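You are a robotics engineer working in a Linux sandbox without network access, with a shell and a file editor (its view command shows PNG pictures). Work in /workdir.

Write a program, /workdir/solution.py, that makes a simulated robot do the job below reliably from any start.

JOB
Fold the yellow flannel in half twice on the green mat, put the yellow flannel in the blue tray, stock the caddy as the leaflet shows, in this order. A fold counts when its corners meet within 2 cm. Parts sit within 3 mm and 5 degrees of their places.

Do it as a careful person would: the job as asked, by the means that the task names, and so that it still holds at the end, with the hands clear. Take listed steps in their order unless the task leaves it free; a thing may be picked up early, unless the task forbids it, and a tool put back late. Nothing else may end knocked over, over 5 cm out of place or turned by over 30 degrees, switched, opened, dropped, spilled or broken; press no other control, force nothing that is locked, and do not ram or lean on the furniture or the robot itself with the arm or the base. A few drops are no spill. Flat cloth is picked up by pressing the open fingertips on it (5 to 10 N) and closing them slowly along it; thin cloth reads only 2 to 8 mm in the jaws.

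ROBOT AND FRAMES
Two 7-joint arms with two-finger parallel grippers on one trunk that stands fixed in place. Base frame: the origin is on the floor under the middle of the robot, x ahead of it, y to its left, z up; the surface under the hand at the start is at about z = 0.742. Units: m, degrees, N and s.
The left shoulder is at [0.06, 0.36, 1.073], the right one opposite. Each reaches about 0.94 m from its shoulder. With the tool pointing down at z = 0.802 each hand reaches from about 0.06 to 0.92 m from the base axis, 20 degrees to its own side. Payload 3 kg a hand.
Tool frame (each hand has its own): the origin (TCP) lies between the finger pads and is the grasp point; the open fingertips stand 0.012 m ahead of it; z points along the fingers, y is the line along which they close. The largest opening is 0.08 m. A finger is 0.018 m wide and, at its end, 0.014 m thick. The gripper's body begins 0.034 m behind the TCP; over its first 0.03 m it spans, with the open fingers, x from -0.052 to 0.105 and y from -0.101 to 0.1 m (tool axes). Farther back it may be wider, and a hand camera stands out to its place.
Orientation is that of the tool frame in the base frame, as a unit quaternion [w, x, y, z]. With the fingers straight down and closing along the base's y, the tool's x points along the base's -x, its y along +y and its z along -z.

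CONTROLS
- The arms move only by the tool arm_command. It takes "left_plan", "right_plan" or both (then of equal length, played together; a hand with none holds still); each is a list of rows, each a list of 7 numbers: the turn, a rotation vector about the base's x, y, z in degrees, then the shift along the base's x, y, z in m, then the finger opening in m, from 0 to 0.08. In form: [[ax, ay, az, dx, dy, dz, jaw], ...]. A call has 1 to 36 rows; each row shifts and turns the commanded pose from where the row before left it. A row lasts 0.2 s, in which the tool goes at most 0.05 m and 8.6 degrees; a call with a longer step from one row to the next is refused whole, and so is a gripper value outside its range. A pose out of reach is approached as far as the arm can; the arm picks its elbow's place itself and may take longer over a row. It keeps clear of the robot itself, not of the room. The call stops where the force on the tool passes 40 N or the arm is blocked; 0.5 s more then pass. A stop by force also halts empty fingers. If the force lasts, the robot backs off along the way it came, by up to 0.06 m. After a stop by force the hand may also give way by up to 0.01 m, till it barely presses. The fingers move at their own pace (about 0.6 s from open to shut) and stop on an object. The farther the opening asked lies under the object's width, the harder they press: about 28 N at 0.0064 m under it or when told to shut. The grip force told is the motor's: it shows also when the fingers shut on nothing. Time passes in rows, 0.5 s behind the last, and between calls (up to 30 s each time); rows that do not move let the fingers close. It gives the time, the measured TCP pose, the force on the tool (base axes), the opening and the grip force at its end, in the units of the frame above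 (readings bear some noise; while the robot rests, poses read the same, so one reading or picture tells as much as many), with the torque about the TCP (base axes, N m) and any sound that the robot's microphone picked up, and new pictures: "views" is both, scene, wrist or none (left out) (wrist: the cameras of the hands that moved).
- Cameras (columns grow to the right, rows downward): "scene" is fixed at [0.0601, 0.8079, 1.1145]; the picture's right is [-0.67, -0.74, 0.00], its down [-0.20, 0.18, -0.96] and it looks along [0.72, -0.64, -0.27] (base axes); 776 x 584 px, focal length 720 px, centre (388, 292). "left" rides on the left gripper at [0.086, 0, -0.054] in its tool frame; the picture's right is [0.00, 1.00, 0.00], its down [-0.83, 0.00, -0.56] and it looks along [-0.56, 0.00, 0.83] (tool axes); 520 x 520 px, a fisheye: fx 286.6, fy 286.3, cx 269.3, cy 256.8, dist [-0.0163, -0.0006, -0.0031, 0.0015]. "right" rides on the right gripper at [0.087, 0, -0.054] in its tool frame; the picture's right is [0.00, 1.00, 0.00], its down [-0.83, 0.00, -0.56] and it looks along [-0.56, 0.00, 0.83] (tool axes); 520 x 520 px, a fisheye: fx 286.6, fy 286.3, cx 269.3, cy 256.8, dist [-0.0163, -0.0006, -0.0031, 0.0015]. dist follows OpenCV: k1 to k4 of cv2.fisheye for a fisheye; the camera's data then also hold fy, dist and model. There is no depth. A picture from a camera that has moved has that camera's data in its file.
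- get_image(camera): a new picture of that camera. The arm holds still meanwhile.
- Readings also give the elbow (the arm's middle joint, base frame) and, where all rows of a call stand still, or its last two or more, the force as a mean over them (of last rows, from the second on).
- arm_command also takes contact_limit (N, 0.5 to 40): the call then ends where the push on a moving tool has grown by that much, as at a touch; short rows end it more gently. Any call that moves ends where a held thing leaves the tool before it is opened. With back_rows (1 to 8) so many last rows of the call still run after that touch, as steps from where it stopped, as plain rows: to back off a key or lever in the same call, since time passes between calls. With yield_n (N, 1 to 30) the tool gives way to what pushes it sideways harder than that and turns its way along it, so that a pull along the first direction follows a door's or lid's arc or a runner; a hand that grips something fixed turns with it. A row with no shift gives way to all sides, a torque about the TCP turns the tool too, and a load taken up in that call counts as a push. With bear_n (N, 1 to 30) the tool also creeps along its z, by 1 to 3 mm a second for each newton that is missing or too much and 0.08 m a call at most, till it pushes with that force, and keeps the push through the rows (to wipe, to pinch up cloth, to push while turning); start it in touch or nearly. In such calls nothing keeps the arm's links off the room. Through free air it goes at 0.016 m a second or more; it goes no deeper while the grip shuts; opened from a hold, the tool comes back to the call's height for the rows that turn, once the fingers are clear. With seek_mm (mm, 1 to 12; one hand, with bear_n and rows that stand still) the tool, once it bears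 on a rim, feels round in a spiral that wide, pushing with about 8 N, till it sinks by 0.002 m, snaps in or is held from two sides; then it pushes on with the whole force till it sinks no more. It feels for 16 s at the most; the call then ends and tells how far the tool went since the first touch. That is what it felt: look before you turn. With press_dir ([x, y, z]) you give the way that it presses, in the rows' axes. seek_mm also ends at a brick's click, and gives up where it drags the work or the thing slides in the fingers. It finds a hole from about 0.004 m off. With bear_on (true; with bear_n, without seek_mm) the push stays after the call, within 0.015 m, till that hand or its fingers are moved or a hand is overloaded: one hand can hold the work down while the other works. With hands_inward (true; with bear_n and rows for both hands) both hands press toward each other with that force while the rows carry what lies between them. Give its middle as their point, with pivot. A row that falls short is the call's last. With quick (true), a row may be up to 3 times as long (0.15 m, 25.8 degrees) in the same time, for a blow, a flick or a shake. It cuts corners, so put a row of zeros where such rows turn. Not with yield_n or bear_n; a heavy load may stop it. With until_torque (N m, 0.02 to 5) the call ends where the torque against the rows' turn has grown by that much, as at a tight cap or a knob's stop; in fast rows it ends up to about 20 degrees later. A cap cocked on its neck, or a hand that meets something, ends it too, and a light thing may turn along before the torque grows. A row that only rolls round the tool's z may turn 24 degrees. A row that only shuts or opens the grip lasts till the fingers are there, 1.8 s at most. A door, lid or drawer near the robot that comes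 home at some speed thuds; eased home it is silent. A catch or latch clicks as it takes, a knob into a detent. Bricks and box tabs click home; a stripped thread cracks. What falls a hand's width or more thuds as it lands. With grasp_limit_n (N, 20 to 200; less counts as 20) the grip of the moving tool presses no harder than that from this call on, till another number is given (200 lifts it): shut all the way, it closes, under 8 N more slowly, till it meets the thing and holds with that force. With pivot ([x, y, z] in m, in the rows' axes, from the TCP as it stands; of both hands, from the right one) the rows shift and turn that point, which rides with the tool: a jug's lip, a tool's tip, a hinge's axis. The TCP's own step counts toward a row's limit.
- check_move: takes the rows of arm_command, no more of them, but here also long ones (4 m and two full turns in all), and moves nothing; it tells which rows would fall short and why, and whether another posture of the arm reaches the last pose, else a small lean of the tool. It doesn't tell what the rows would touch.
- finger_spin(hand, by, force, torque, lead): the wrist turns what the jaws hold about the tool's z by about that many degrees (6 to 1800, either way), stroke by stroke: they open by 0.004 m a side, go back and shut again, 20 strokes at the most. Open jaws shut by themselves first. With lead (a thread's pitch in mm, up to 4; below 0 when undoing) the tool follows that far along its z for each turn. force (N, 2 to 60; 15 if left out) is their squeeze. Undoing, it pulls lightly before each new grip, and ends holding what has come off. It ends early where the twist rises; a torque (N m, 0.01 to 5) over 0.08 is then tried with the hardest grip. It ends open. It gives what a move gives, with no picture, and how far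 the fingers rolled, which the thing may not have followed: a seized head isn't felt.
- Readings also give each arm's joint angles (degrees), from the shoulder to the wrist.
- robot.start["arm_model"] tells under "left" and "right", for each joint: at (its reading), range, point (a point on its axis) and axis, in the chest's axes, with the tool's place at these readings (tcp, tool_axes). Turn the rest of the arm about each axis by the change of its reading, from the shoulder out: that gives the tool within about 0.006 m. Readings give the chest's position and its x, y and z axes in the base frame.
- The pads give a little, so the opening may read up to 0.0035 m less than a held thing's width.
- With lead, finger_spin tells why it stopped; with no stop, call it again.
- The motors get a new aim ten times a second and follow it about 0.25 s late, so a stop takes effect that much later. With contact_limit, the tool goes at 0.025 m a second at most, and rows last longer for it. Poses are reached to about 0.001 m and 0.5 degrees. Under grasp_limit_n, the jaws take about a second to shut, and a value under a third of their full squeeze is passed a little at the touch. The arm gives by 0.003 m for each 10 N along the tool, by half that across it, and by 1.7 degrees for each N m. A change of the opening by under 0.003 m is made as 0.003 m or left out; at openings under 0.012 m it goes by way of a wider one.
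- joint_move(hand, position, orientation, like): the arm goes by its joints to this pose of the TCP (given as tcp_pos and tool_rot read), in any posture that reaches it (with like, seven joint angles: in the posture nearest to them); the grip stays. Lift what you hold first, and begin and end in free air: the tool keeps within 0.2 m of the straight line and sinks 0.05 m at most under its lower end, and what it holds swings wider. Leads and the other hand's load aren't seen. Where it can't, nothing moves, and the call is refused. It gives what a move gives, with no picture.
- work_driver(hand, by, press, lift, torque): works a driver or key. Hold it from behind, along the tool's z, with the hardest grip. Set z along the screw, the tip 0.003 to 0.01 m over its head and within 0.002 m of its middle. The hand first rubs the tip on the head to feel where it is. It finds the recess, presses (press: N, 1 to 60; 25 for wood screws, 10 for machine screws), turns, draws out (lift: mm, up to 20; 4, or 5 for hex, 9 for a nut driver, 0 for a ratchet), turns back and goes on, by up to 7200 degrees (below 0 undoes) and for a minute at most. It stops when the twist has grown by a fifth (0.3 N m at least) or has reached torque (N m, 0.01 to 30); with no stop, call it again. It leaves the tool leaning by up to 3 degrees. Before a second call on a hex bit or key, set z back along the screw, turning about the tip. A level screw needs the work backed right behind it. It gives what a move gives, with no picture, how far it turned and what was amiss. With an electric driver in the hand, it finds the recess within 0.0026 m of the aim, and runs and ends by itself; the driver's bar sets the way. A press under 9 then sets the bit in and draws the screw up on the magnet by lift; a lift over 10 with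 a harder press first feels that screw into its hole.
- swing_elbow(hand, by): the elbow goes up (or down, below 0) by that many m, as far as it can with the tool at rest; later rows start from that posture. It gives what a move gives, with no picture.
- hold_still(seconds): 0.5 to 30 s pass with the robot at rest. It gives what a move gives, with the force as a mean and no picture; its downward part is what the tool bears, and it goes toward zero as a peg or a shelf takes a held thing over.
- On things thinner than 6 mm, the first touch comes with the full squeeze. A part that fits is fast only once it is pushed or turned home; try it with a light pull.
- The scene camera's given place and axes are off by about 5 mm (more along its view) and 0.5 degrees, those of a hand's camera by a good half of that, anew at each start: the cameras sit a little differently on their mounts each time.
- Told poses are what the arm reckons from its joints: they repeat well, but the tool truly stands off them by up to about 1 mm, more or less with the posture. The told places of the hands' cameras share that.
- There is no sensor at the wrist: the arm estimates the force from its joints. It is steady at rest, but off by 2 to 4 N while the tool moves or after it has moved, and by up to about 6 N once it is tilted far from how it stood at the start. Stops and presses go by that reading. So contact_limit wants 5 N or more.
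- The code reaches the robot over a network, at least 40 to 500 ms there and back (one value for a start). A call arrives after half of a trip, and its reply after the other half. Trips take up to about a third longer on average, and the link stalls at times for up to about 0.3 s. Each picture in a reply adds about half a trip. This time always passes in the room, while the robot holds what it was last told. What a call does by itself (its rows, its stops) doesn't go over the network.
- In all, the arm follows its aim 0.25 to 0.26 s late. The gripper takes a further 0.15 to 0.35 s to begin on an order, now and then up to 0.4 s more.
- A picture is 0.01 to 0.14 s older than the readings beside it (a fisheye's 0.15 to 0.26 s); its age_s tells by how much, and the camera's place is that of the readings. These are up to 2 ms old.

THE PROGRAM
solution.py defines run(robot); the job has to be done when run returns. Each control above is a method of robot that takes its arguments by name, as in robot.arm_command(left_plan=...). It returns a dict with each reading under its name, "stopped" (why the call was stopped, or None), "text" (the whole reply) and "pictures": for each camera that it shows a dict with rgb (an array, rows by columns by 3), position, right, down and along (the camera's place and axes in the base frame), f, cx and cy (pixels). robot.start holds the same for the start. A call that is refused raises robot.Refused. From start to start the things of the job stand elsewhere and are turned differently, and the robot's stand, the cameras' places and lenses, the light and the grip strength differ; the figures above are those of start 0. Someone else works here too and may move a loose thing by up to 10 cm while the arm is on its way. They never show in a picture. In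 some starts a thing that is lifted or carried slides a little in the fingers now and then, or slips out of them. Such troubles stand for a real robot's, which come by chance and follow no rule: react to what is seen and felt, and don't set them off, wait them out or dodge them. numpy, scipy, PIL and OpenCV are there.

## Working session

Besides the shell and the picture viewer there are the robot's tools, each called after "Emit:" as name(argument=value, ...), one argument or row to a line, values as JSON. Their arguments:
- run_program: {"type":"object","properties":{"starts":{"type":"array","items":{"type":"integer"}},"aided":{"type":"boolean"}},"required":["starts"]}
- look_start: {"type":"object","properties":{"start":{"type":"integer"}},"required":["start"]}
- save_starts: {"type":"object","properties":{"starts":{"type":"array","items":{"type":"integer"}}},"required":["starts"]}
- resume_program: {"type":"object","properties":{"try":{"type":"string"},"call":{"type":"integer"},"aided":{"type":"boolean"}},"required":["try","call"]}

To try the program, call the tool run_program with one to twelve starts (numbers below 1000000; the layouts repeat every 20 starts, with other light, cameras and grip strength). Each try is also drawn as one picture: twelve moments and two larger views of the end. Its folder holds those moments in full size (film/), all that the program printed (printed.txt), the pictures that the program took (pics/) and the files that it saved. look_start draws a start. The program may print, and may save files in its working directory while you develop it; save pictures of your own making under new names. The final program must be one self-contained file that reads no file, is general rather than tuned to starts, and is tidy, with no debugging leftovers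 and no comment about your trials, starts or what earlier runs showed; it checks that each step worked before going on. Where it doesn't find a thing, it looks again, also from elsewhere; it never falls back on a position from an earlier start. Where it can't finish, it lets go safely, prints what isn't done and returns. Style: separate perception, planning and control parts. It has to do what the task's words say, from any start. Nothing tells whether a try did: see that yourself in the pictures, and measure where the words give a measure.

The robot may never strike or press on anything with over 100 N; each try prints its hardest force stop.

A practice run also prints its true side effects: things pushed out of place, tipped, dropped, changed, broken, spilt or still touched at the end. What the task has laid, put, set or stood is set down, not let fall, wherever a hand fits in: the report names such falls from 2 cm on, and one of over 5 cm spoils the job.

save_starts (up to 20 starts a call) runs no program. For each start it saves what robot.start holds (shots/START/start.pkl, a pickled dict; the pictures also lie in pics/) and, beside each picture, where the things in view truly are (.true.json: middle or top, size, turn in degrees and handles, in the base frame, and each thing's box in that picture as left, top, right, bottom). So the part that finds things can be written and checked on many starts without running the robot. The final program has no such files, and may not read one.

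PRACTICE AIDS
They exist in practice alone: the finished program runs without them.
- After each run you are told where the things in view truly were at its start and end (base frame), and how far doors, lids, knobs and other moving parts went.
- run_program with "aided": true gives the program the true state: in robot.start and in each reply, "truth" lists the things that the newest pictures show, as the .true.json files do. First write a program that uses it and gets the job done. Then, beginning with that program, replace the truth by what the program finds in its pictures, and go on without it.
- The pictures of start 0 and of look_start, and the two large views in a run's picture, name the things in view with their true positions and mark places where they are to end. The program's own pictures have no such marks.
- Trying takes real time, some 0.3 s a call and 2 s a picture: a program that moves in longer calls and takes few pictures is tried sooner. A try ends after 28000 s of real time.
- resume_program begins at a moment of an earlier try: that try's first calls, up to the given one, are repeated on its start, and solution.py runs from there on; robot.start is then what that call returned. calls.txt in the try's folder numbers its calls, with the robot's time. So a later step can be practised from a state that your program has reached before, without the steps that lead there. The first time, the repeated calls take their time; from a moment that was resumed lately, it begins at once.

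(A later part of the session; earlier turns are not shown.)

```bash
cd /workdir; python3 sm.py 067 '^(open|trouble|redo|push|ledge|short|unwind|DONE|TIMEOUT|#|\[)'
```

```text
start180 | open 0.215 | open 0.535 | open 0.721 | open 0.923 | #139 [-1, -8, -2] [0, -2, -7] | ledge 0.003 3.3 5.9 | push 0.011 | ledge 0.003 8.3 5.9 | redo the left hand gets no hold of the strip's lower layer | open 0.496 | open 0.866 | #185 [-1, -1, 2] [1, -3, 2] | ledge 0.003 3.3 5.8 | push 0.011 | ledge 0.003 10.0 5.9 | #218 9mm [[2,0,-1],[4,-2,-2],[-2,1,2],[-5,0,1]] | #223 9mm [[2,0,-1],[4,-2,-2],[-2,1,2],[-5,0,1]] | ledge 0.003 3.4 4.5 | #241 11mm [[0,4,-1],[4,4,-2],[0,-5,3],[-4,-3,1]] | #248 11mm [[0,4,-1],[4,4,-2],[0,-5,3],[-4,-3,1]] | ledge 0.003 14.4 6.0 | DONE | redo forced | #256 11mm [[0,4,-1],[4,4,-2],[0,-5,3],[-4,-3,1]] | open 0.275 | unwind left [-32.0, -12.0, 39.0, 140.0, 10.0, 50.0, -1.0] [7.0, -9.0,  | open 0.276 | open 0.826 | open 0.880 | #364 [2, -2, -1] [-2, -2, 0] | ledge 0.003 3.5 4.7 | push 0.011 | ledge 0.003 13.1 5.4 | #397 10mm [[5,-3,-2],[-2,3,3],[-1,4,0],[-2,-3,-2]] | #402 10mm [[5,-3,-2],[-2,3,3],[-1,4,0],[-2,-3,-2]] | ledge 0.003 5.6 5.7 | [413 fold_and_stow>lay_in_tray>squeeze_corner STOP stopped in row 3 (right hand): the force on] | #421 8mm [[1,-1,-2],[3,2,3],[0,2,1],[-3,-3,-1]] | #428 8mm [[1,-1,-2],[3,2,3],[0,2,1],[-3,-3,-1]] | ledge 0.003 6.0 5.7 | DONE
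start181 | unwind left [-37.0, -11.0, 49.0, 138.0, 11.0, 50.0, 5.0] [11.0, -7.0,  | open 0.232 | open 0.795 | open 0.906 | #95 [1, -5, -2] [-2, -3, -1] | ledge 0.003 3.5 2.7 | push 0.011 | ledge 0.003 12.0 5.4 | #128 18mm [[5,-8,-1],[-1,0,2],[-1,10,-1],[-2,-2,-1]] | #133 18mm [[5,-8,-1],[-1,0,2],[-1,10,-1],[-2,-2,-1]] | ledge 0.003 13.1 5.7 | [144 fold_and_stow>lay_in_tray>squeeze_corner STOP stopped in row 7 (right hand): the force on] | #152 8mm [[3,-1,-2],[2,-3,3],[-1,5,1],[-4,-1,-1]] | #159 8mm [[3,-1,-2],[2,-3,3],[-1,5,1],[-4,-1,-1]] | ledge 0.003 11.7 6.0 | DONE | redo forced | unwind left [-89.0, 31.0, 105.0, 136.0, -36.0, 58.0, 39.0] [12.0, -8.0 | #168 8mm [[3,-1,-2],[2,-3,3],[-1,5,1],[-4,-1,-1]] | open 0.274 | open 0.799 | unwind right [54.0, 26.0, -36.0, 98.0, 17.0, 61.0, 12.0] [24.0, 22.0,  | open 0.889 | #232 [2, -1, 1] [-1, -2, 1] | ledge 0.003 3.7 4.1 | push 0.011 | ledge 0.003 10.0 5.8 | #265 10mm [[0,4,-1],[-4,-1,1],[-1,-4,3],[6,-1,-2]] | #270 10mm [[0,4,-1],[-4,-1,1],[-1,-4,3],[6,-1,-2]] | ledge 0.003 10.7 6.0 | [281 fold_and_stow>lay_in_tray>squeeze_corner STOP stopped in row 6 (right hand): the force on] | #289 13mm [[0,2,1],[-6,0,0],[-2,-4,0],[7,1,-3]] | #296 13mm [[0,2,1],[-6,0,0],[-2,-4,0],[7,1,-3]] | ledge 0.003 10.2 5.5 | DONE | redo forced | unwind left [-36.0, -11.0, 49.0, 138.0, 11.0, 50.0, 4.0] [12.0, -8.0,  | #305 13mm [[0,2,1],[-6,0,0],[-2,-4,0],[7,1,-3]] | open 0.266 | open 0.610 | open 0.822 | open 0.888 | #382 [-1, -4, 1] [1, -5, 1] | ledge 0.003 3.4 2.3 | push 0.011 | ledge 0.003 8.4 5.7 | #415 11mm [[0,2,-1],[-5,-2,1],[0,2,2],[6,-2,-2]] | #420 11mm [[0,2,-1],[-5,-2,1],[0,2,2],[6,-2,-2]] | ledge 0.003 3.6 6.0 | [431 fold_and_stow>lay_in_tray>squeeze_corner STOP stopped in row 4 (right hand): the force on] | #439 10mm [[0,2,1],[-5,-2,-1],[-1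,-1,1],[5,2,-2]] | #446 10mm [[0,2,1],[-5,-2,-1],[-1,-1,1],[5,2,-2]] | ledge 0.003 8.7 5.5 | DONE
start183 | #29 193mm [[-43,90,-13],[40,35,-13],[-31,-103,-8],[34,-22,33]] | [33 carry>move>head_for STOP stopped in row 4 (left hand): the held thin] | #43 193mm [[-43,90,-13],[40,35,-13],[-31,-103,-8],[34,-22,33]] | [48 stand_aside>set_down>lower STOP stopped in row 7 (left hand): the force on ] | open 0.217 | open 0.698 | open 0.826 | open 0.89 | #148 [0, -3, -2] [-1, -2, -3] | ledge 0.003 16.8 2.1 | push 0.011 | ledge 0.003 8.7 5.9 | #181 12mm [[-3,2,0],[-4,-3,-1],[8,-2,-3],[-2,2,2]] | redo the second fold's corners do not meet | open 0.271 | open 0.244 | trouble the arms find no way | open 0.412 | open 0.335 | open 0.322 | open 0.381 | open 0.304 | open 0.289 | TIMEOUT
start185 | open 0.259 | open 0.718 | open 0.879 | #103 [-1, -3, -4] [0, -2, -2] | ledge 0.003 3.3 4.5 | push 0.011 | ledge 0.003 12.4 5.5 | #136 10mm [[4,0,-3],[-1,-4,4],[-1,6,1],[-1,-1,-1]] | #141 10mm [[4,0,-3],[-1,-4,4],[-1,6,1],[-1,-1,-1]] | ledge 0.003 11.8 5.8 | [152 fold_and_stow>lay_in_tray>squeeze_corner STOP stopped in row 2 (right hand): the force on] | #160 15mm [[7,3,-4],[-3,-7,3],[-3,2,1],[-1,0,-1]] | #167 15mm [[7,3,-4],[-3,-7,3],[-3,2,1],[-1,0,-1]] | ledge 0.003 14.9 5.9 | DONE | redo forced | unwind left [-24.0, -7.0, 42.0, 136.0, 7.0, 50.0, 14.0] [18.0, -5.0, 1 | #176 15mm [[7,3,-4],[-3,-7,3],[-3,2,1],[-1,0,-1]] | open 0.258 | open 0.330 | open 0.332 | open 0.326 | open 0.268 | short | open 0.311 | open 0.766 | open 0.854 | open 0.875 | #473 [0, -2, 6] [-1, -4, 5] | ledge 0.003 3.3 5.4 | push 0.011 | ledge 0.003 8.9 5.9 | [487 fold_second>take_open_edge>pinch STOP stopped in row 8 (left hand): the held thin] | redo the flannel slipped out of a hand | unwind left [-23.0, -7.0, 41.0, 135.0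, 6.0, 50.0, 14.0] [17.0, -5.0, 1 | open 0.262 | TIMEOUT
start186 | #29 222mm [[-30,105,-2],[41,28,-2],[-45,-117,-2],[36,-15,6]] | [34 stand_aside>set_down>lower STOP stopped in row 7 (left hand): the force on ] | open 0.240 | open 0.557 | open 0.253 | unwind left [-41.0, -11.0, 35.0, 139.0, 8.0, 50.0, -12.0] [-8.0, -9.0, | open 0.334 | open 0.635 | open 0.406 | unwind left [-46.0, -12.0, 40.0, 140.0, 10.0, 50.0, -13.0] [-7.0, -9.0 | open 0.638 | open 0.675 | open 0.851 | #333 [-1, 0, -6] [-1, 0, 1] | ledge 0.003 4.5 5.9 | push 0.008 | ledge 0.003 8.5 5.6 | [347 fold_second>take_open_edge>pinch STOP stopped in row 7 (left hand): the force on ] | [348 take_open_edge>pinch>press STOP stopped in row 1 (left hand): the force on ] | redo the left hand gets no hold of the strip's lower layer | open 0.494 | open 0.880 | #381 [0, -1, -2] [-1, -1, -6] | ledge 0.003 3.9 3.6 | push 0.011 | ledge 0.003 10.2 5.6 | #414 11mm [[4,-2,-3],[-2,-2,-1],[-2,7,1],[0,-4,2]] | #419 11mm [[4,-2,-3],[-2,-2,-1],[-2,7,1],[0,-4,2]] | ledge 0.003 11.6 5.8 | #437 12mm [[3,2,-4],[-4,1,0],[-3,3,5],[3,-5,-2]] | #444 12mm [[3,2,-4],[-4,1,0],[-3,3,5],[3,-5,-2]] | ledge 0.003 9.3 5.6 | DONE
start187 | open 0.263 | short | open 0.743 | open 0.837 | #123 [1, -2, 1] [1, -3, 2] | ledge 0.003 3.3 4.8 | push 0.011 | ledge 0.003 7.1 5.9 | #156 11mm [[0,5,-2],[-4,0,2],[0,0,3],[6,-4,-3]] | #161 11mm [[0,5,-2],[-4,0,2],[0,0,3],[6,-4,-3]] | ledge 0.003 7.2 6.0 | #179 13mm [[-1,4,-2],[-5,-2,2],[0,-4,3],[7,2,-2]] | #186 13mm [[-1,4,-2],[-5,-2,2],[0,-4,3],[7,2,-2]] | ledge 0.003 10.5 6.0 | DONE | redo forced | #194 13mm [[-1,4,-2],[-5,-2,2],[0,-4,3],[7,2,-2]] | open 0.264 | open 0.835 | open 0.837 | #256 [-1, -5, -10] [1, -1, -4] | ledge 0.003 3.3 3.6 | push 0.011 | ledge 0.003 8.0 5.8 | #289 14mm [[6,1,-5],[-5,-1,-5],[-1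,2,0],[0,-2,8]] | #294 14mm [[6,1,-5],[-5,-1,-5],[-1,2,0],[0,-2,8]] | ledge 0.003 8.4 5.9 | [305 fold_and_stow>lay_in_tray>squeeze_corner STOP stopped in row 7 (right hand): the force on] | #313 14mm [[4,3,-5],[-4,0,-4],[-1,1,0],[1,-2,8]] | #320 14mm [[4,3,-5],[-4,0,-4],[-1,1,0],[1,-2,8]] | ledge 0.003 8.2 5.9 | DONE | redo forced | unwind left [-23.0, 1.0, 36.0, 128.0, -1.0, 51.0, 14.0] [-1.0, 1.0, 14 | #329 14mm [[4,3,-5],[-4,0,-4],[-1,1,0],[1,-2,8]] | open 0.267 | short | open 0.632 | open 0.859 | #417 [-1, -2, 2] [2, -3, 5] | ledge 0.003 3.3 5.1 | push 0.011 | ledge 0.003 12.2 5.7 | redo the left hand gets no hold of the strip's lower layer | open 0.5 | open 0.807 | #465 [1, -3, -1] [2, -3, -3] | ledge 0.003 3.5 2.7 | push 0.011 | ledge 0.003 11.8 5.6 | #498 7mm [[4,0,-3],[1,-1,2],[0,2,1],[-3,1,-1]] | #503 7mm [[4,0,-3],[1,-1,2],[0,2,1],[-3,1,-1]] | ledge 0.003 9.7 5.7 | [514 fold_and_stow>lay_in_tray>squeeze_corner STOP stopped in row 8 (right hand): the force on] | #522 12mm [[3,5,1],[1,-5,-1],[-3,-5,-2],[0,5,2]] | redo the flannel has come open | open 0.266 | TIMEOUT
start189 | #29 217mm [[-33,96,-8],[45,25,-3],[-39,-122,-8],[27,1,18]] | [34 stand_aside>set_down>lower STOP stopped in row 7 (left hand): the force on ] | open 0.258 | open 0.833 | open 0.889 | #116 [-1, -5, -2] [2, 0, 2] | ledge 0.003 3.3 5.6 | push 0.011 | ledge 0.003 8.8 5.8 | [130 fold_second>take_open_edge>pinch STOP stopped in row 8 (left hand): the held thin] | #151 11mm [[7,1,-3],[0,-3,2],[-1,2,0],[-4,0,-1]] | #156 11mm [[7,1,-3],[0,-3,2],[-1,2,0],[-4,0,-1]] | ledge 0.003 7.1 6.0 | [167 fold_and_stow>lay_in_tray>squeeze_corner STOP stopped in row 4 (right hand): the force on] | #175 13mm [[6,7,-1],[0,-4,3],[-3,-2,1],[-4,-1,-1]] | #182 13mm [[6,7,-1],[0,-4,3],[-3,-2,1],[-4,-1,-1]] | ledge 0.003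 10.2 5.8 | DONE | redo forced | #190 13mm [[6,7,-1],[0,-4,3],[-3,-2,1],[-4,-1,-1]] | open 0.262 | open 0.335 | trouble the arms find no way | unwind left [-18.0, -6.0, 36.0, 135.0, 4.0, 50.0, 16.0] [17.0, -5.0, 1 | open 0.430 | open 0.760 | open 0.845 | open 0.878 | #347 [-2, -7, -10] [2, -3, -3] | ledge 0.003 3.8 5.6 | push 0.011 | ledge 0.003 6.2 5.6 | push 0.009 | ledge 0.003 7.1 5.2 | #387 15mm [[-4,1,-2],[1,-4,9],[6,3,-4],[-3,0,-4]] | #392 15mm [[-4,1,-2],[1,-4,9],[6,3,-4],[-3,0,-4]] | ledge 0.003 8.4 5.7 | [403 fold_and_stow>lay_in_tray>squeeze_corner STOP stopped in row 4 (right hand): the force on] | #411 16mm [[-4,1,-1],[1,-6,9],[5,4,-3],[-2,2,-3]] | #418 16mm [[-4,1,-1],[1,-6,9],[5,4,-3],[-2,2,-3]] | ledge 0.003 12.0 6.0 | DONE
start192 | #29 202mm [[0,100,-12],[55,7,-12],[-74,-88,-12],[19,-20,37]] | [34 stand_aside>set_down>lower STOP stopped in row 7 (left hand): the force on ] | open 0.227 | open 0.730 | open 0.869 | #124 [1, -2, -2] [-1, -2, -1] | ledge 0.003 3.3 5.1 | push 0.011 | ledge 0.003 11.8 5.7 | #157 8mm [[4,-2,-2],[-3,-2,2],[0,4,1],[-2,1,0]] | #162 8mm [[4,-2,-2],[-3,-2,2],[0,4,1],[-2,1,0]] | ledge 0.003 8.9 6.0 | [173 fold_and_stow>lay_in_tray>squeeze_corner STOP stopped in row 7 (right hand): the force on] | #181 6mm [[2,0,-2],[0,-2,4],[-1,2,1],[-2,1,-1]] | #188 6mm [[2,0,-2],[0,-2,4],[-1,2,1],[-2,1,-1]] | ledge 0.003 4.6 5.8 | DONE | redo forced | unwind left [-55.0, -14.0, 48.0, 140.0, 13.0, 50.0, -16.0] [-8.0, -9.0 | #197 6mm [[2,0,-2],[0,-2,4],[-1,2,1],[-2,1,-1]] | open 0.266 | open 0.632 | open 0.871 | open 0.890 | #282 [0, -1, -1] [2, -2, -3] | ledge 0.003 3.3 6.0 | push 0.011 | ledge 0.003 9.3 6.0 | #315 7mm [[0,2,1],[-2,-2,2],[4,0,-2],[-2,-2,-2]] | #320 7mm [[0,2,1],[-2,-2,2],[4,0,-2],[-2,-2,-2]] | ledge 0.003 4.5 6.0 | #338 11mm [[-1,-1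,2],[0,-4,4],[3,4,-4],[-3,1,-3]] | #345 11mm [[-1,-1,2],[0,-4,4],[3,4,-4],[-3,1,-3]] | ledge 0.003 10.7 5.9 | DONE | redo forced | unwind left [-58.0, -14.0, 52.0, 139.0, 14.0, 51.0, -16.0] [-7.0, -9.0 | #354 11mm [[-1,-1,2],[0,-4,4],[3,4,-4],[-3,1,-3]] | open 0.264 | open 0.884 | open 0.889 | #416 [1, -1, 1] [2, -3, 7] | ledge 0.003 3.4 5.4 | push 0.011 | ledge 0.003 8.7 5.8 | #449 10mm [[-2,-3,4],[-4,1,1],[0,5,-2],[5,-3,-2]] | #454 10mm [[-2,-3,4],[-4,1,1],[0,5,-2],[5,-3,-2]] | ledge 0.003 11.4 6.0 | #472 9mm [[-4,-2,1],[-5,0,0],[3,1,1],[4,1,-3]] | [479 fold_and_stow>lay_in_tray>squeeze_corner STOP stopped in row 3 (right hand): the force on] | [480 fold_and_stow>lay_in_tray>squeeze_corner STOP stopped in row 3 (right hand): the force on] | [481 fold_and_stow>lay_in_tray>squeeze_corner STOP stopped in row 3 (right hand): the force on] | #488 11mm [[-3,-3,1],[-5,1,0],[3,2,2],[6,1,-2]] | #495 11mm [[-3,-3,1],[-5,1,0],[3,2,2],[6,1,-2]] | ledge 0.003 9.8 5.6 | DONE
start193 | #29 200mm [[-3,105,-13],[52,6,-13],[-77,-81,-12],[28,-29,38]] | [34 stand_aside>set_down>lower STOP stopped in row 7 (left hand): the force on ] | open 0.233 | open 0.745 | open 0.817 | #125 [1, -3, -3] [-2, -1, -1] | ledge 0.003 3.4 5.4 | push 0.011 | ledge 0.003 13.2 5.8 | #158 11mm [[3,1,-3],[0,-5,5],[2,1,0],[-4,3,-2]] | #163 11mm [[3,1,-3],[0,-5,5],[2,1,0],[-4,3,-2]] | ledge 0.003 13.7 5.9 | [174 fold_and_stow>lay_in_tray>squeeze_corner STOP stopped in row 5 (right hand): the force on] | #182 10mm [[4,4,-1],[-1,-6,0],[0,-2,-1],[-2,4,0]] | redo the flannel has come open | unwind left [-42.0, -12.0, 42.0, 140.0, 11.0, 50.0, -8.0] [-2.0, -9.0, | open 0.221 | short | open 0.374 | open 0.775 | open 0.845 | [313 open_out>lay_again>pinch STOP stopped in row 7 (right hand): the held thi] | trouble a pinch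 came up empty | open 0.829 | open 0.754 | open 0.873 | open 0.353 | unwind left [-41.0, -12.0, 41.0, 140.0, 11.0, 50.0, -7.0] [1.0, -9.0,  | open 0.638 | open 0.831 | open 0.853 | #468 [0, -5, -2] [3, -3, -3] | ledge 0.003 3.3 4.9 | push 0.011 | ledge 0.003 11.1 5.9 | #501 8mm [[5,1,-1],[-3,-3,-1],[-2,1,0],[-1,0,2]] | #506 8mm [[5,1,-1],[-3,-3,-1],[-2,1,0],[-1,0,2]] | ledge 0.003 3.9 6.0 | #524 11mm [[5,4,-2],[-4,0,-2],[-4,-2,1],[3,-2,4]] | #531 11mm [[5,4,-2],[-4,0,-2],[-4,-2,1],[3,-2,4]] | ledge 0.003 10.1 6.0 | DONE
start194 | #29 226mm [[12,112,-14],[58,14,-14],[-76,-96,-12],[5,-31,42]] | [34 stand_aside>set_down>lower STOP stopped in row 7 (left hand): the force on ] | open 0.237 | open 0.326 | open 0.355 | open 0.276 | short | open 0.554 | [246 lay_from_heap>take>pinch STOP stopped in row 7 (right hand): the held thi] | [258 lay_from_heap>take>pinch STOP stopped in row 7 (right hand): the held thi] | open 0.730 | open 0.870 | #323 [0, -1, 2] [-1, -5, 2] | ledge 0.003 3.3 3.3 | push 0.011 | ledge 0.003 6.6 5.8 | #356 12mm [[-1,0,0],[-5,2,1],[-1,3,2],[6,-4,-1]] | #361 12mm [[-1,0,0],[-5,2,1],[-1,3,2],[6,-4,-1]] | ledge 0.003 18.0 3.2 | [372 fold_and_stow>lay_in_tray>squeeze_corner STOP stopped in row 3 (right hand): the force on] | #380 12mm [[-2,0,0],[-4,0,3],[0,0,2],[5,-1,-5]] | #387 12mm [[-2,0,0],[-4,0,3],[0,0,2],[5,-1,-5]] | ledge 0.003 4.4 5.1 | DONE
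start197 | #29 241mm [[25,125,-12],[42,-6,-11],[-68,-98,-12],[-1,-21,35]] | [34 stand_aside>set_down>lower STOP stopped in row 7 (left hand): the force on ] | open 0.229 | open 0.354 | open 0.715 | open 0.883 | #166 [-1, -5, -5] [-1, -3, -1] | ledge 0.003 3.5 5.9 | push 0.011 | ledge 0.003 12.5 5.7 | #199 13mm [[4,-5,-3],[0,1,4],[-2,7,-1],[-3,-4,-2]] | #204 13mm [[4,-5,-3],[0,1,4],[-2,7,-1],[-3,-4,-2]] | ledge 0.003 8.5 5.9 | #222 12mm [[3,2,-4],[3,-6,6],[-2,4,3],[-3,1,-3]] | #229 12mm [[3,2,-4],[3,-6,6],[-2,4,3],[-3,1,-3]] | ledge 0.003 11.3 6.0 | DONE | redo forced | unwind left [-32.0, -1.0, 38.0, 130.0, 0.0, 51.0, 6.0] [-32.0, -1.0, 3 | #238 12mm [[3,2,-4],[3,-6,6],[-2,4,3],[-3,1,-3]] | open 0.257 | short | unwind left [-31.0, -1.0, 37.0, 130.0, 0.0, 50.0, 6.0] [-31.0, -1.0, 3 | [277 touch_down>move>head_for STOP stopped in row 8 (left hand): the force on ] | trouble stopped in row 8 (left hand): the force on the tool passed its | open 0.215 | short | [312 touch_down>move>head_for STOP stopped in row 8 (right hand): the force on] | trouble stopped in row 8 (right hand): the force on the tool passed it | open 0.295 | trouble the arms find no way | unwind left [-32.0, -1.0, 38.0, 130.0, 1.0, 50.0, 6.0] [-32.0, -1.0, 3 | open 0.378 | [368 touch_down>move>head_for STOP stopped in row 11 (left hand): the force on] | short | unwind left [-34.0, -1.0, 40.0, 130.0, 1.0, 51.0, 6.0] [-34.0, -1.0, 4 | unwind left [-33.0, -1.0, 39.0, 130.0, 1.0, 50.0, 6.0] [-33.0, -0.0, 3 | open 0.692 | [417 touch_down>move>head_for STOP stopped in row 19 (left hand): the force on] | trouble stopped in row 19 (left hand): the force on the tool passed it | unwind left [-30.0, -0.0, 36.0, 130.0, 0.0, 51.0, 6.0] [-30.0, -0.0, 3 | open 0.691 | [426 touch_down>move>head_for STOP stopped in row 19 (left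 hand): the force on] | trouble stopped in row 19 (left hand): the force on the tool passed it | open 0.692 | [434 touch_down>move>head_for STOP stopped in row 19 (left hand): the force on] | trouble stopped in row 19 (left hand): the force on the tool passed it | open 0.691 | [442 touch_down>move>head_for STOP stopped in row 19 (left hand): the force on] | trouble stopped in row 19 (left hand): the force on the tool passed it | unwind right [-4.0, 42.0, 42.0, 78.0, -28.0, 71.0, 39.0] [28.0, 35.0,  | open 0.691 | [478 touch_down>move>head_for STOP stopped in row 10 (right hand): the force o] | trouble stopped in row 10 (right hand): the force on the tool passed i | unwind left [-32.0, -1.0, 38.0, 130.0, 1.0, 50.0, 5.0] [-32.0, -1.0, 3 | open 0.423 | TIMEOUT
start198 | #29 218mm [[-32,111,-7],[49,37,-7],[-43,-107,-5],[27,-40,20]] | [34 stand_aside>set_down>lower STOP stopped in row 7 (left hand): the force on ] | open 0.255 | open 0.407 | open 0.702 | open 0.871 | #165 [3, -3, -1] [-2, -1, -1] | ledge 0.003 3.4 3.9 | push 0.011 | ledge 0.003 5.4 6.0 | push 0.009 | ledge 0.003 6.3 6.0 | push 0.01 | ledge 0.003 7.0 5.9 | redo the left hand gets no hold of the strip's lower layer | unwind right [-6.0, 41.0, 50.0, 84.0, -32.0, 70.0, 47.0] [26.0, 30.0,  | open 0.501 | open 0.862 | #226 [-2, 0, -2] [-1, -3, 4] | ledge 0.003 3.3 5.0 | push 0.011 | ledge 0.003 7.8 5.8 | redo the left hand gets no hold of the strip's lower layer | open 0.487 | open 0.928 | #272 [25, -8, 3] [-1, -12, 1] | redo the first fold's corners do not meet | open 0.525 | open 0.857 | [296 open_out>lay_again>pinch STOP stopped in row 7 (right hand): the held thi] | trouble a pinch came up empty | unwind right [-2.0, 38.0, 42.0, 84.0, -26.0, 68.0, 45.0] [26.0, 30.0,  | open 0.832 | open 0.788 | #327 [2, -3, -1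] [1, -4, -1] | ledge 0.003 3.3 3.4 | push 0.011 | ledge 0.003 5.7 5.9 | push 0.009 | ledge 0.003 6.9 6.0 | [348 fold_second>take_open_edge>pinch STOP stopped in row 3 (left hand): the force on ] | redo the left hand gets no hold of the strip's lower layer | unwind left [37.0, -12.0, -36.0, 140.0, -9.0, 49.0, 7.0] [-0.0, -9.0,  | open 0.499 | open 0.820 | open 0.930 | #396 [1, -3, -1] [1, -1, -2] | ledge 0.003 6.9 1.8 | push 0.011 | ledge 0.003 5.9 6.0 | push 0.009 | ledge 0.003 7.5 6.0 | #436 12mm [[7,-2,-1],[-3,-1,-1],[-3,5,0],[0,-1,3]] | redo the second fold's corners do not meet | unwind left [-36.0, -12.0, 37.0, 140.0, 9.0, 50.0, -6.0] [0.0, -9.0, 0 | open 0.271 | open 0.471 | open 0.484 | TIMEOUT
```

```bash
cd /workdir; python3 t_ten.py 067; python3 t_off.py 067
```

```text
067_192 T  0.6 span 145 l 3.4/6 r 2.1/8 ledge 11.8 f1   0   0 -> off   6   3 sum   9 gap 8
067_189 T  1.0 span 144 l 3.6/5 r 1.6/45 ledge 8.8 f1   2   0 -> off   5  -1 sum   2 gap 11
067_181 T  1.0 span 150 l 3.7/9 r 2.4/5 ledge 12.0 f1   1   0 -> off  10   6 sum  15 gap 19
067_185 T  1.2 span 148 l 3.7/6 r 2.0/23 ledge 12.4 f1   2  -2 -> off  10  -1 sum   9 gap 10
067_187 T  1.3 span 148 l 4.1/7 r 2.1/23 ledge 11.8 f1  -1  -2 -> off   3   1 sum   7 gap 7
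067_183 T  1.6 span 145 l 4.2/6 r 2.0/20 ledge 8.7 f1   0  -1 -> off   0  -1 sum   0 gap 12
067_193 T  1.6 span 143 l 3.7/10 r 1.7/36 ledge 11.1 f1  -1  -4 -> off   1  -4 sum   2 gap 9
067_198 T  1.7 span 150 l 4.1/7 r 2.6/3 ledge 7.5 f1  -3  -2 -> off   6   1 sum  12 gap 12
067_192 T  1.8 span 147 l 4.2/9 r 1.8/40 ledge 9.3 f1  -1  -3 -> off   4  -2 sum   6 gap 7
067_192 T  2.4 span 146 l 3.4/13 r 2.3/6 ledge 8.7 f1   1   0 -> off   4   8 sum  11 gap 10
067_186 T  2.5 span 145 l 4.4/7 r 2.4/3 ledge 10.2 f1   1  -1 -> off  11   0 sum  11 gap 12
067_193 T  2.5 span 145 l 3.7/10 r 1.7/37 ledge 13.2 f1   0  -1 -> off   6   2 sum   9 gap 11
067_187 T  2.5 span 146 l 4.1/6 r 2.1/23 ledge 8.0 f1   1  -2 -> off   4  -2 sum   3 gap 15
067_197 T  2.7 span 147 l 4.0/11 r 2.3/6 ledge 12.5 f1   3   0 -> off   7   1 sum   5 gap 14
067_181 T  2.8 span 146 l 3.8/12 r 2.6/8 ledge 10.0 f1   1  -1 -> off   3   5 sum   8 gap 10
067_187 T  2.9 span 145 l 3.9/7 r 2.1/23 ledge 7.1 f1  -2   1 -> off   0   9 sum  10 gap 12
067_180 T  3.3 span 147 l 3.8/12 r 1.9/44 ledge 13.1 f1  -1   1 -> off   1   0 sum   1 gap 10
067_194 T  3.8 span 146 l 3.2/12 r 1.7/41 ledge 6.6 f1  -1  -2 -> off  -1   4 sum   6 gap 13
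067_181 T  4.2 span 147 l 3.6/9 r 1.9/33 ledge 8.4 f1  -3   0 -> off  -4   4 sum   3 gap 11
067_180 T  4.3 span 145 l 4.3/14 r 1.9/44 ledge 10.0 f1  -1   3 -> off  -1   2 sum  -1 gap 10
067_189 T  5.6 span 146 l 3.2/16 r 1.6/45 ledge 7.1 f1   2  -4 -> off   5  -3 sum   4 gap 16
067_180 f1  -1/ -1   1/ -3 | held  -1/  0   3/ -3 | 10  -2,  1, 2  -5,  0, 1   2,  0,-1   4, -2,-2 | 11   0, -5, 3  -4, -3, 1   0,  4,-1   4,  4,-2
067_180 f1  -2/  2   2/  2 | held  -1/  3   1/  2 | 10  -2,  3, 3  -1,  4, 0  -2, -3,-2   5, -3,-2 |  9   3,  2, 3   0,  2, 1  -3, -3,-1   1, -1,-2
067_181 f1  -1/  5   2/  3 | held   1/  4   0/  0 | 19  -1,  0, 2  -1, 10,-1  -2, -2,-1   5, -8,-1 |  9   2, -3, 3  -1,  5, 1  -4, -1,-1   3, -1,-2
067_181 f1   2/ -1  -1/ -2 | held   1/  1  -1/ -4 | 10  -1, -4, 3  -4, -1, 1   0,  4,-1   6, -1,-2 | 13  -2, -4, 0  -6,  0, 0   0,  2, 1   7,  1,-3
067_181 f1  -1/ -4   1/ -5 | held  -3/ -1   0/ -6 | 11   0,  2, 2  -5, -2, 1   0,  2,-1   6, -2,-2 | 11  -1, -1, 1  -5, -2,-1   0,  2, 1   5,  2,-2
067_183 f1   0/  3   1/  2 | held   0/  4  -1/ -1 | 12  -2,  2, 2  -3,  2, 0  -4, -3,-1   8, -2,-3 | 
067_185 f1   1/  3   0/  2 | held   2/  4  -2/  0 | 10  -1, -4, 4  -1,  6, 1  -1, -1,-1   4,  0,-3 | 16  -3, -7, 3  -3,  2, 1  -1,  0,-1   7,  3,-4
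067_186 f1   0/  1   1/  1 | held   1/  3  -1/ -1 | 12   0, -4, 2  -2,  7, 1  -2, -2,-1   4, -2,-3 | 12   3, -5,-2  -3,  3, 5  -4,  1, 0   3,  2,-4
067_187 f1   1/ -2   1/ -3 | held  -2/  2   1/ -4 | 12   0,  0, 3  -4,  0, 2   0,  5,-2   6, -4,-3 | 13   0, -4, 3  -5, -2, 2  -1,  4,-2   7,  2,-2
067_187 f1   1/  5  -1/  1 | held   1/  4  -2/  0 | 15   0, -2, 8  -1,  2, 0  -5, -1,-5   6,  1,-5 | 14   1, -2, 8  -1,  1, 0  -4,  0,-4   4,  3,-5
067_187 f1  -1/  3  -2/  3 | held  -1/  3  -2/  1 |  7   1, -1, 2   0,  2, 1  -3,  1,-1   4,  0,-3 | 12   1, -5,-1  -3, -5,-2   0,  5, 2   3,  5, 1
067_189 f1   1/  5   2/  0 | held   2/  5   0/ -3 | 11   0, -3, 2  -1,  2, 0  -4,  0,-1   7,  1,-3 | 13   0, -4, 3  -3, -2, 1  -4, -1,-1   6,  7,-1
067_189 f1   2/  7  -2/  3 | held   2/  6  -4/  0 | 16   1, -4, 9  -4,  1,-2  -3,  0,-4   6,  3,-4 | 16   1, -6, 9  -4,  1,-1  -2,  2,-3   5,  4,-3
067_192 f1  -1/  2   1/  2 | held   0/  2   0/  0 |  8  -3, -2, 2   0,  4, 1  -2,  1, 0   4, -2,-2 |  7   0, -2, 4  -1,  2, 1  -2,  1,-1   2,  0,-2
067_192 f1   0/  1  -2/  2 | held  -1/  1  -3/  0 |  7  -2, -2, 2   0,  2, 1  -2, -2,-2   4,  0,-2 | 12   0, -4, 4  -1, -1, 2  -3,  1,-3   3,  4,-4
067_192 f1   1/ -1   2/ -3 | held   1/  0   0/ -5 | 10  -2, -3, 4  -4,  1, 1   0,  5,-2   5, -3,-2 | 11  -3, -3, 1  -5,  1, 0   3,  2, 2   6,  1,-2
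067_193 f1  -1/  3   2/  1 | held   0/  3  -1/ -1 | 11   0, -5, 5   2,  1, 0  -4,  3,-2   3,  1,-3 | 10  -1, -6, 0   0, -2,-1  -2,  4, 0   4,  4,-1
067_193 f1   0/  5  -3/  3 | held  -1/  3  -4/ -1 |  9  -1,  0, 2  -2,  1, 0  -3, -3,-1   5,  1,-1 | 11   3, -2, 4  -4, -2, 1  -4,  0,-2   5,  4,-2
067_194 f1   0/ -1  -1/ -5 | held  -1/  2  -2/ -7 | 13  -1,  3, 2  -5,  2, 1  -1,  0, 0   6, -4,-1 | 12   0,  0, 2  -4,  0, 3  -2,  0, 0   5, -1,-5
067_197 f1   1/  5   1/  3 | held   3/  5   0/  1 | 14   0,  1, 4  -2,  7,-1  -3, -4,-2   4, -5,-3 | 13   3, -6, 6  -2,  4, 3  -3,  1,-3   3,  2,-4
067_198 f1  -1/  3  -1/  1 | held  -3/  4  -2/ -1 | 12   0, -1, 3  -3,  5, 0  -3, -1,-1   7, -2,-1 | 
[[-0.8, -1.1, 3.3], [-2.3, 2.7, 0.5], [-2.1, -0.0, -1.4], [5.1, -1.5, -2.3]] [[0.9, 2.4, 2.0], [1.9, 2.9, 0.8], [1.7, 2.5, 1.0], [1.3, 2.5, 0.9]]
```

```bash
cd /workdir; sed -n '/^\[236\]/,/^\[280\]/p' runs/067_start197/log.txt | cut -c1-260; cat mont.py
```

```text
[236] open_out>survey>unwind t=495.5 r=2 {'hand': 'left', 'position': [0.5732, 0.3051, 1.0025], 'orientation': [-0.002, -0.001, 1.0, 0.001], 'like': [6.106042507302065, -2.4650000000000047, 0.0, 129.9, 0.0, 52.565, 6.2206340281310535]} 
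unwind left [-32.0, -1.0, 38.0, 130.0, 0.0, 51.0, 6.0] [-32.0, -1.0, 38.0, 130.0, 0.0, 51.0, 6.0]
[237] see>look>wait t=496.8 r=1 {'seconds': 0.5} 
[238] survey>see>look t= r=2 {'camera': 'right'}  [[0.74, -0.256, 0.746], [0.74, -0.264, 0.756], [0.735, -0.254, 0.753], [0.734, -0.257, 0.747]] 0.25
open 0.2579
box [0.1679, 0.1706] -14.2359 0.5158 0.9044
box [0.1679, 0.1706] -14.2359 1.0316 0.9044
[239] take>move>head_for t=500.8 r=3   r:[0.7353, -0.3571, 0.9818] F[-0.4, 0.8, 2.4] T[-0.04, -0.22, 0.18] w0.0799 g0.1 r0.0
[240] see>look>wait t=502.2 r=1 {'seconds': 0.5} 
[241] take>see>look t= r=2 {'camera': 'right'}  [[0.74, -0.256, 0.746], [0.74, -0.264, 0.756], [0.735, -0.254, 0.753], [0.734, -0.257, 0.747]] 0.25
[242] take>first_possible>possible t= r=1  
[243] touch_down>move>head_for t=507.3 r=6   r:[0.7617, -0.2913, 0.7663] F[0.3, 0.6, 1.1] T[0.03, -0.01, 0.3] w0.045 g0.1 r0.26
[244] pinch>touch_down>press t=509.3 r=9 {'bear_n': 9.0, 'press_dir': [0.0, 0.0, -1.0]}  r:[0.7625, -0.2913, 0.7608] F[-1.1, 1.0, 9.2] T[0.06, -0.02, 0.17] w0.045 g0.0 r0.14
[245] lay_from_heap>take>pinch t=511.8 r=11 {'bear_n': 9.0, 'press_dir': [0.0, 0.0, -1.0]}  r:[0.7633, -0.2905, 0.7617] F[1.5, 1.2, 8.7] T[0.02, -0.1, 0.22] w0.0081 g25.0 r-0.06
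[246] lay_from_heap>take>pinch t=514.0 r=9   r:[0.7613, -0.2907, 0.7697] F[-0.2, 0.6, 0.6] T[0.15, -0.12, 0.09] w0.0077 g23.5 r0.1
[247] lay_from_heap>move>head_for t=516.0 r=10   r:[0.7613, -0.2911, 1.0193] F[-0.4, -0.6, -0.7] T[0.21, -0.14, 0.31] w0.0077 g23.5 r0.1
[248] trail>move>head_for t=519.6 r=15   r:[0.7336, 0.0541, 1.2125] F[-0.4, -0.3, -0.3] T[0.18, 0.07, 0.18] w0.0077 g24.2 r2.59
[249] trail>move>head_for t=524.1 r=17   r:[0.7329, -0.3544, 0.8615] F[-0.8, 0.2, 1.2] T[0.2, -0.18, 0.17] w0.0077 g24.7 r0.0
[250] take>move>head_for t=526.8 r=8   l:[0.7729, -0.0046, 0.962] F[-0.5, -0.7, 3.6] T[0.0, -0.06, -0.05] w0.0799 g0.1 r-1.83
[251] see>look>wait t=528.1 r=3 {'seconds': 0.5} 
[252] take>see>look t= r=3 {'camera': 'left'}  [[0.795, -0.143, 0.749], [0.736, -0.336, 0.843], [0.758, -0.326, 0.83], [0.768, -0.329, 0.826]] 0.24
short
[253] lay_from_heap>move>head_for t=532.6 r=15   l:[0.573, 0.3065, 1.0018] F[-0.2, -1.2, -1.3] T[0.08, -0.12, 0.08] w0.0799 g0.1 r-0.11 r:[0.733, -0.3548, 1.032] F[-0.3, 2.3, 0.7] T[-0.25, -0.07, 0.11] w0.0077 g24.1 r-0.11
[254] trail>move>head_for t=535.5 r=11   r:[0.7334, 0.0543, 1.0426] F[0.4, 0.4, 2.0] T[0.06, -0.04, 0.34] w0.0077 g23.9 r0.51
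[255] trail>move>head_for t=538.5 r=10   r:[0.733, -0.1938, 0.7917] F[-0.3, 0.7, 1.8] T[0.04, -0.26, 0.12] w0.0077 g24.4 r0.45
[256] lay_from_heap>let_go>grip t=541.2 r=5   r:[0.7333, -0.1934, 0.7918] F[-1.2, -0.5, 0.2] T[0.17, -0.26, 0.35] w0.0495 g0.1 r0.54
[257] let_go>move>head_for t=542.4 r=1   r:[0.7325, -0.1931, 0.8508] F[0.3, -0.1, 1.1] T[0.03, -0.11, -0.01] w0.0495 g0.1 r0.54
[258] survey>move>head_for t=544.6 r=2   l:[0.5735, 0.3055, 1.0019] F[-1.4, -0.4, 0.1] T[0.06, -0.04, 0.17] w0.0799 g0.0 r0.0 r:[0.7126, -0.0553, 1.0025] F[-0.3, -0.6, 0.4] T[0.0, -0.12, 0.08] w0.0796 g0.0 r-0.34
[259] lay_from_heap>survey>unwind t=546.7 r=1 {'hand': 'left', 'position': [0.5735, 0.3055, 1.0019], 'orientation': [0.0, 0.0, 1.0, 0.0], 'like': [6.05837132218482, -2.55, 0.0, 130.0, 0.0, 52.55, 6.058371322184809]} 
unwind left [-31.0, -1.0, 37.0, 130.0, 0.0, 50.0, 6.0] [-31.0, -1.0, 37.0, 130.0, 0.0, 50.0, 6.0]
[260] see>look>wait t=548.1 r=1 {'seconds': 0.5} 
[261] survey>see>look t= r=2 {'camera': 'right'}  [[0.777, 0.057, 0.763], [0.718, -0.182, 0.773], [0.746, -0.042, 0.743], [0.845, -0.11, 0.743]] 0.29
[262] take>move>head_for t=550.4 r=1   r:[0.7269, -0.054, 0.9814] F[1.1, 0.5, 0.7] T[0.19, 0.0, 0.21] w0.0796 g0.0 r-0.23
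[263] see>look>wait t=551.7 r=1 {'seconds': 0.5} 
[264] take>see>look t= r=2 {'camera': 'right'}  [[0.777, 0.057, 0.763], [0.718, -0.182, 0.773], [0.746, -0.042, 0.743], [0.845, -0.11, 0.743]] 0.29
[265] take>first_possible>possible t= r=1  
[266] touch_down>move>head_for t=556.2 r=3   r:[0.7504, 0.05, 0.7668] F[0.1, -1.1, 2.6] T[0.21, -0.07, 0.16] w0.0445 g0.1 r-0.08
[267] pinch>touch_down>press t=558.3 r=5 {'bear_n': 9.0, 'press_dir': [0.0, 0.0, -1.0]}  r:[0.7512, 0.0496, 0.7584] F[2.0, -0.1, 6.6] T[0.0, -0.07, 0.1] w0.0445 g0.0 r-0.24
[268] lay_from_heap>take>pinch t=560.7 r=8 {'bear_n': 9.0, 'press_dir': [0.0, 0.0, -1.0]}  r:[0.7521, 0.0515, 0.7583] F[0.9, 0.9, 8.7] T[0.12, 0.16, 0.22] w0.0029 g7.5 r0.19
[269] lay_from_heap>take>pinch t=563.0 r=7   r:[0.7503, 0.0495, 0.7665] F[0.3, 1.1, 0.8] T[-0.17, -0.13, 0.17] w0.0029 g7.7 r0.31
[270] lay_from_heap>move>head_for t=564.4 r=4   r:[0.7508, 0.0498, 0.866] F[0.9, -0.6, 0.9] T[0.08, -0.09, 0.23] w0.0029 g7.5 r0.31
[271] trail>move>head_for t=566.8 r=9   r:[0.7331, 0.0549, 1.2134] F[0.5, 1.4, 3.6] T[-0.15, 0.0, 0.03] w0.0029 g7.0 r2.79
[272] trail>move>head_for t=571.3 r=14   r:[0.7333, -0.3535, 0.8616] F[-1.1, 1.1, 1.2] T[-0.07, -0.29, 0.19] w0.0029 g7.7 r0.09
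[273] take>move>head_for t=574.2 r=8   l:[0.773, -0.0057, 0.9618] F[-1.2, 0.4, -0.3] T[-0.07, -0.26, 0.03] w0.0799 g0.1 r-1.83
[274] see>look>wait t=575.6 r=3 {'seconds': 0.5} 
[275] take>see>look t= r=3 {'camera': 'left'}  [[0.752, -0.348, 0.836], [0.647, -0.137, 0.743], [0.7, -0.122, 0.748], [0.654, -0.133, 0.762]] 0.22
[276] take>first_possible>possible t= r=3  
[277] touch_down>move>head_for t=579.6 r=11  STOP stopped in row 8 (left hand): the force on the tool passed its limit at 46 N (the readings l:[0.6908, -0.1469, 0.7886] F[-2.9, -1.5, 6.2] T[0.53, -0.21, 0.1] w0.0448 g0.1 r1.19
trouble stopped in row 8 (left hand): the force on the tool passed its limit at 46 N (the readings are from after the stop); the commanded pose is now the measured one
[278] open_out>put_down>grip t=581.6 r=9   l:[0.6903, -0.1475, 0.7895] F[-1.9, -2.2, 2.0] T[0.36, -0.19, 0.19] w0.0499 g0.1 r1.19
[279] open_out>put_down>head_for t=585.3 r=13   l:[0.5727, 0.3056, 0.9991] F[-0.3, -3.0, -0.1] T[0.42, -0.33, 0.12] w0.05 g0.0 r-0.69
[280] open_out>put_down>head_for t=589.5 r=18   r:[0.8236, -0.0555, 0.8035] F[0.6, 0.3, -0.1] T[0.17, -0.25, 0.15] w0.0029 g8.1 r-0.7
import sys, pickle, numpy as np, cv2
from PIL import Image
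def mont(ims, cols, scale=1.0):
    ims=[cv2.resize(i,None,fx=scale,fy=scale,interpolation=cv2.INTER_AREA if scale<1 else cv2.INTER_CUBIC) for i in ims]
    h=max(i.shape[0] for i in ims); w=max(i.shape[1] for i in ims)
    rows=(len(ims)+cols-1)//cols
    o=np.zeros((rows*h,cols*w,3),np.uint8)
    for k,i in enumerate(ims):
        if i.ndim==2: i=np.dstack([i]*3)
        o[(k//cols)*h:(k//cols)*h+i.shape[0],(k%cols)*w:(k%cols)*w+i.shape[1]]=i
    return o
def load(s): return pickle.load(open(f'/workdir/shots/{s}/start.pkl','rb'))
def save(n,a): Image.fromarray(a).save(n)
if __name__=='__main__':
    for g in range(0,20,6):
        ims=[]
        for s in range(g,min(20,g+6)):
            i=load(s)['pictures']['scene']['rgb'][130:].copy(); cv2.putText(i,str(s),(10,30),0,1,(255,0,0),2); ims.append(i)
        save(f'v/scene{g}.png',mont(ims,2))
```

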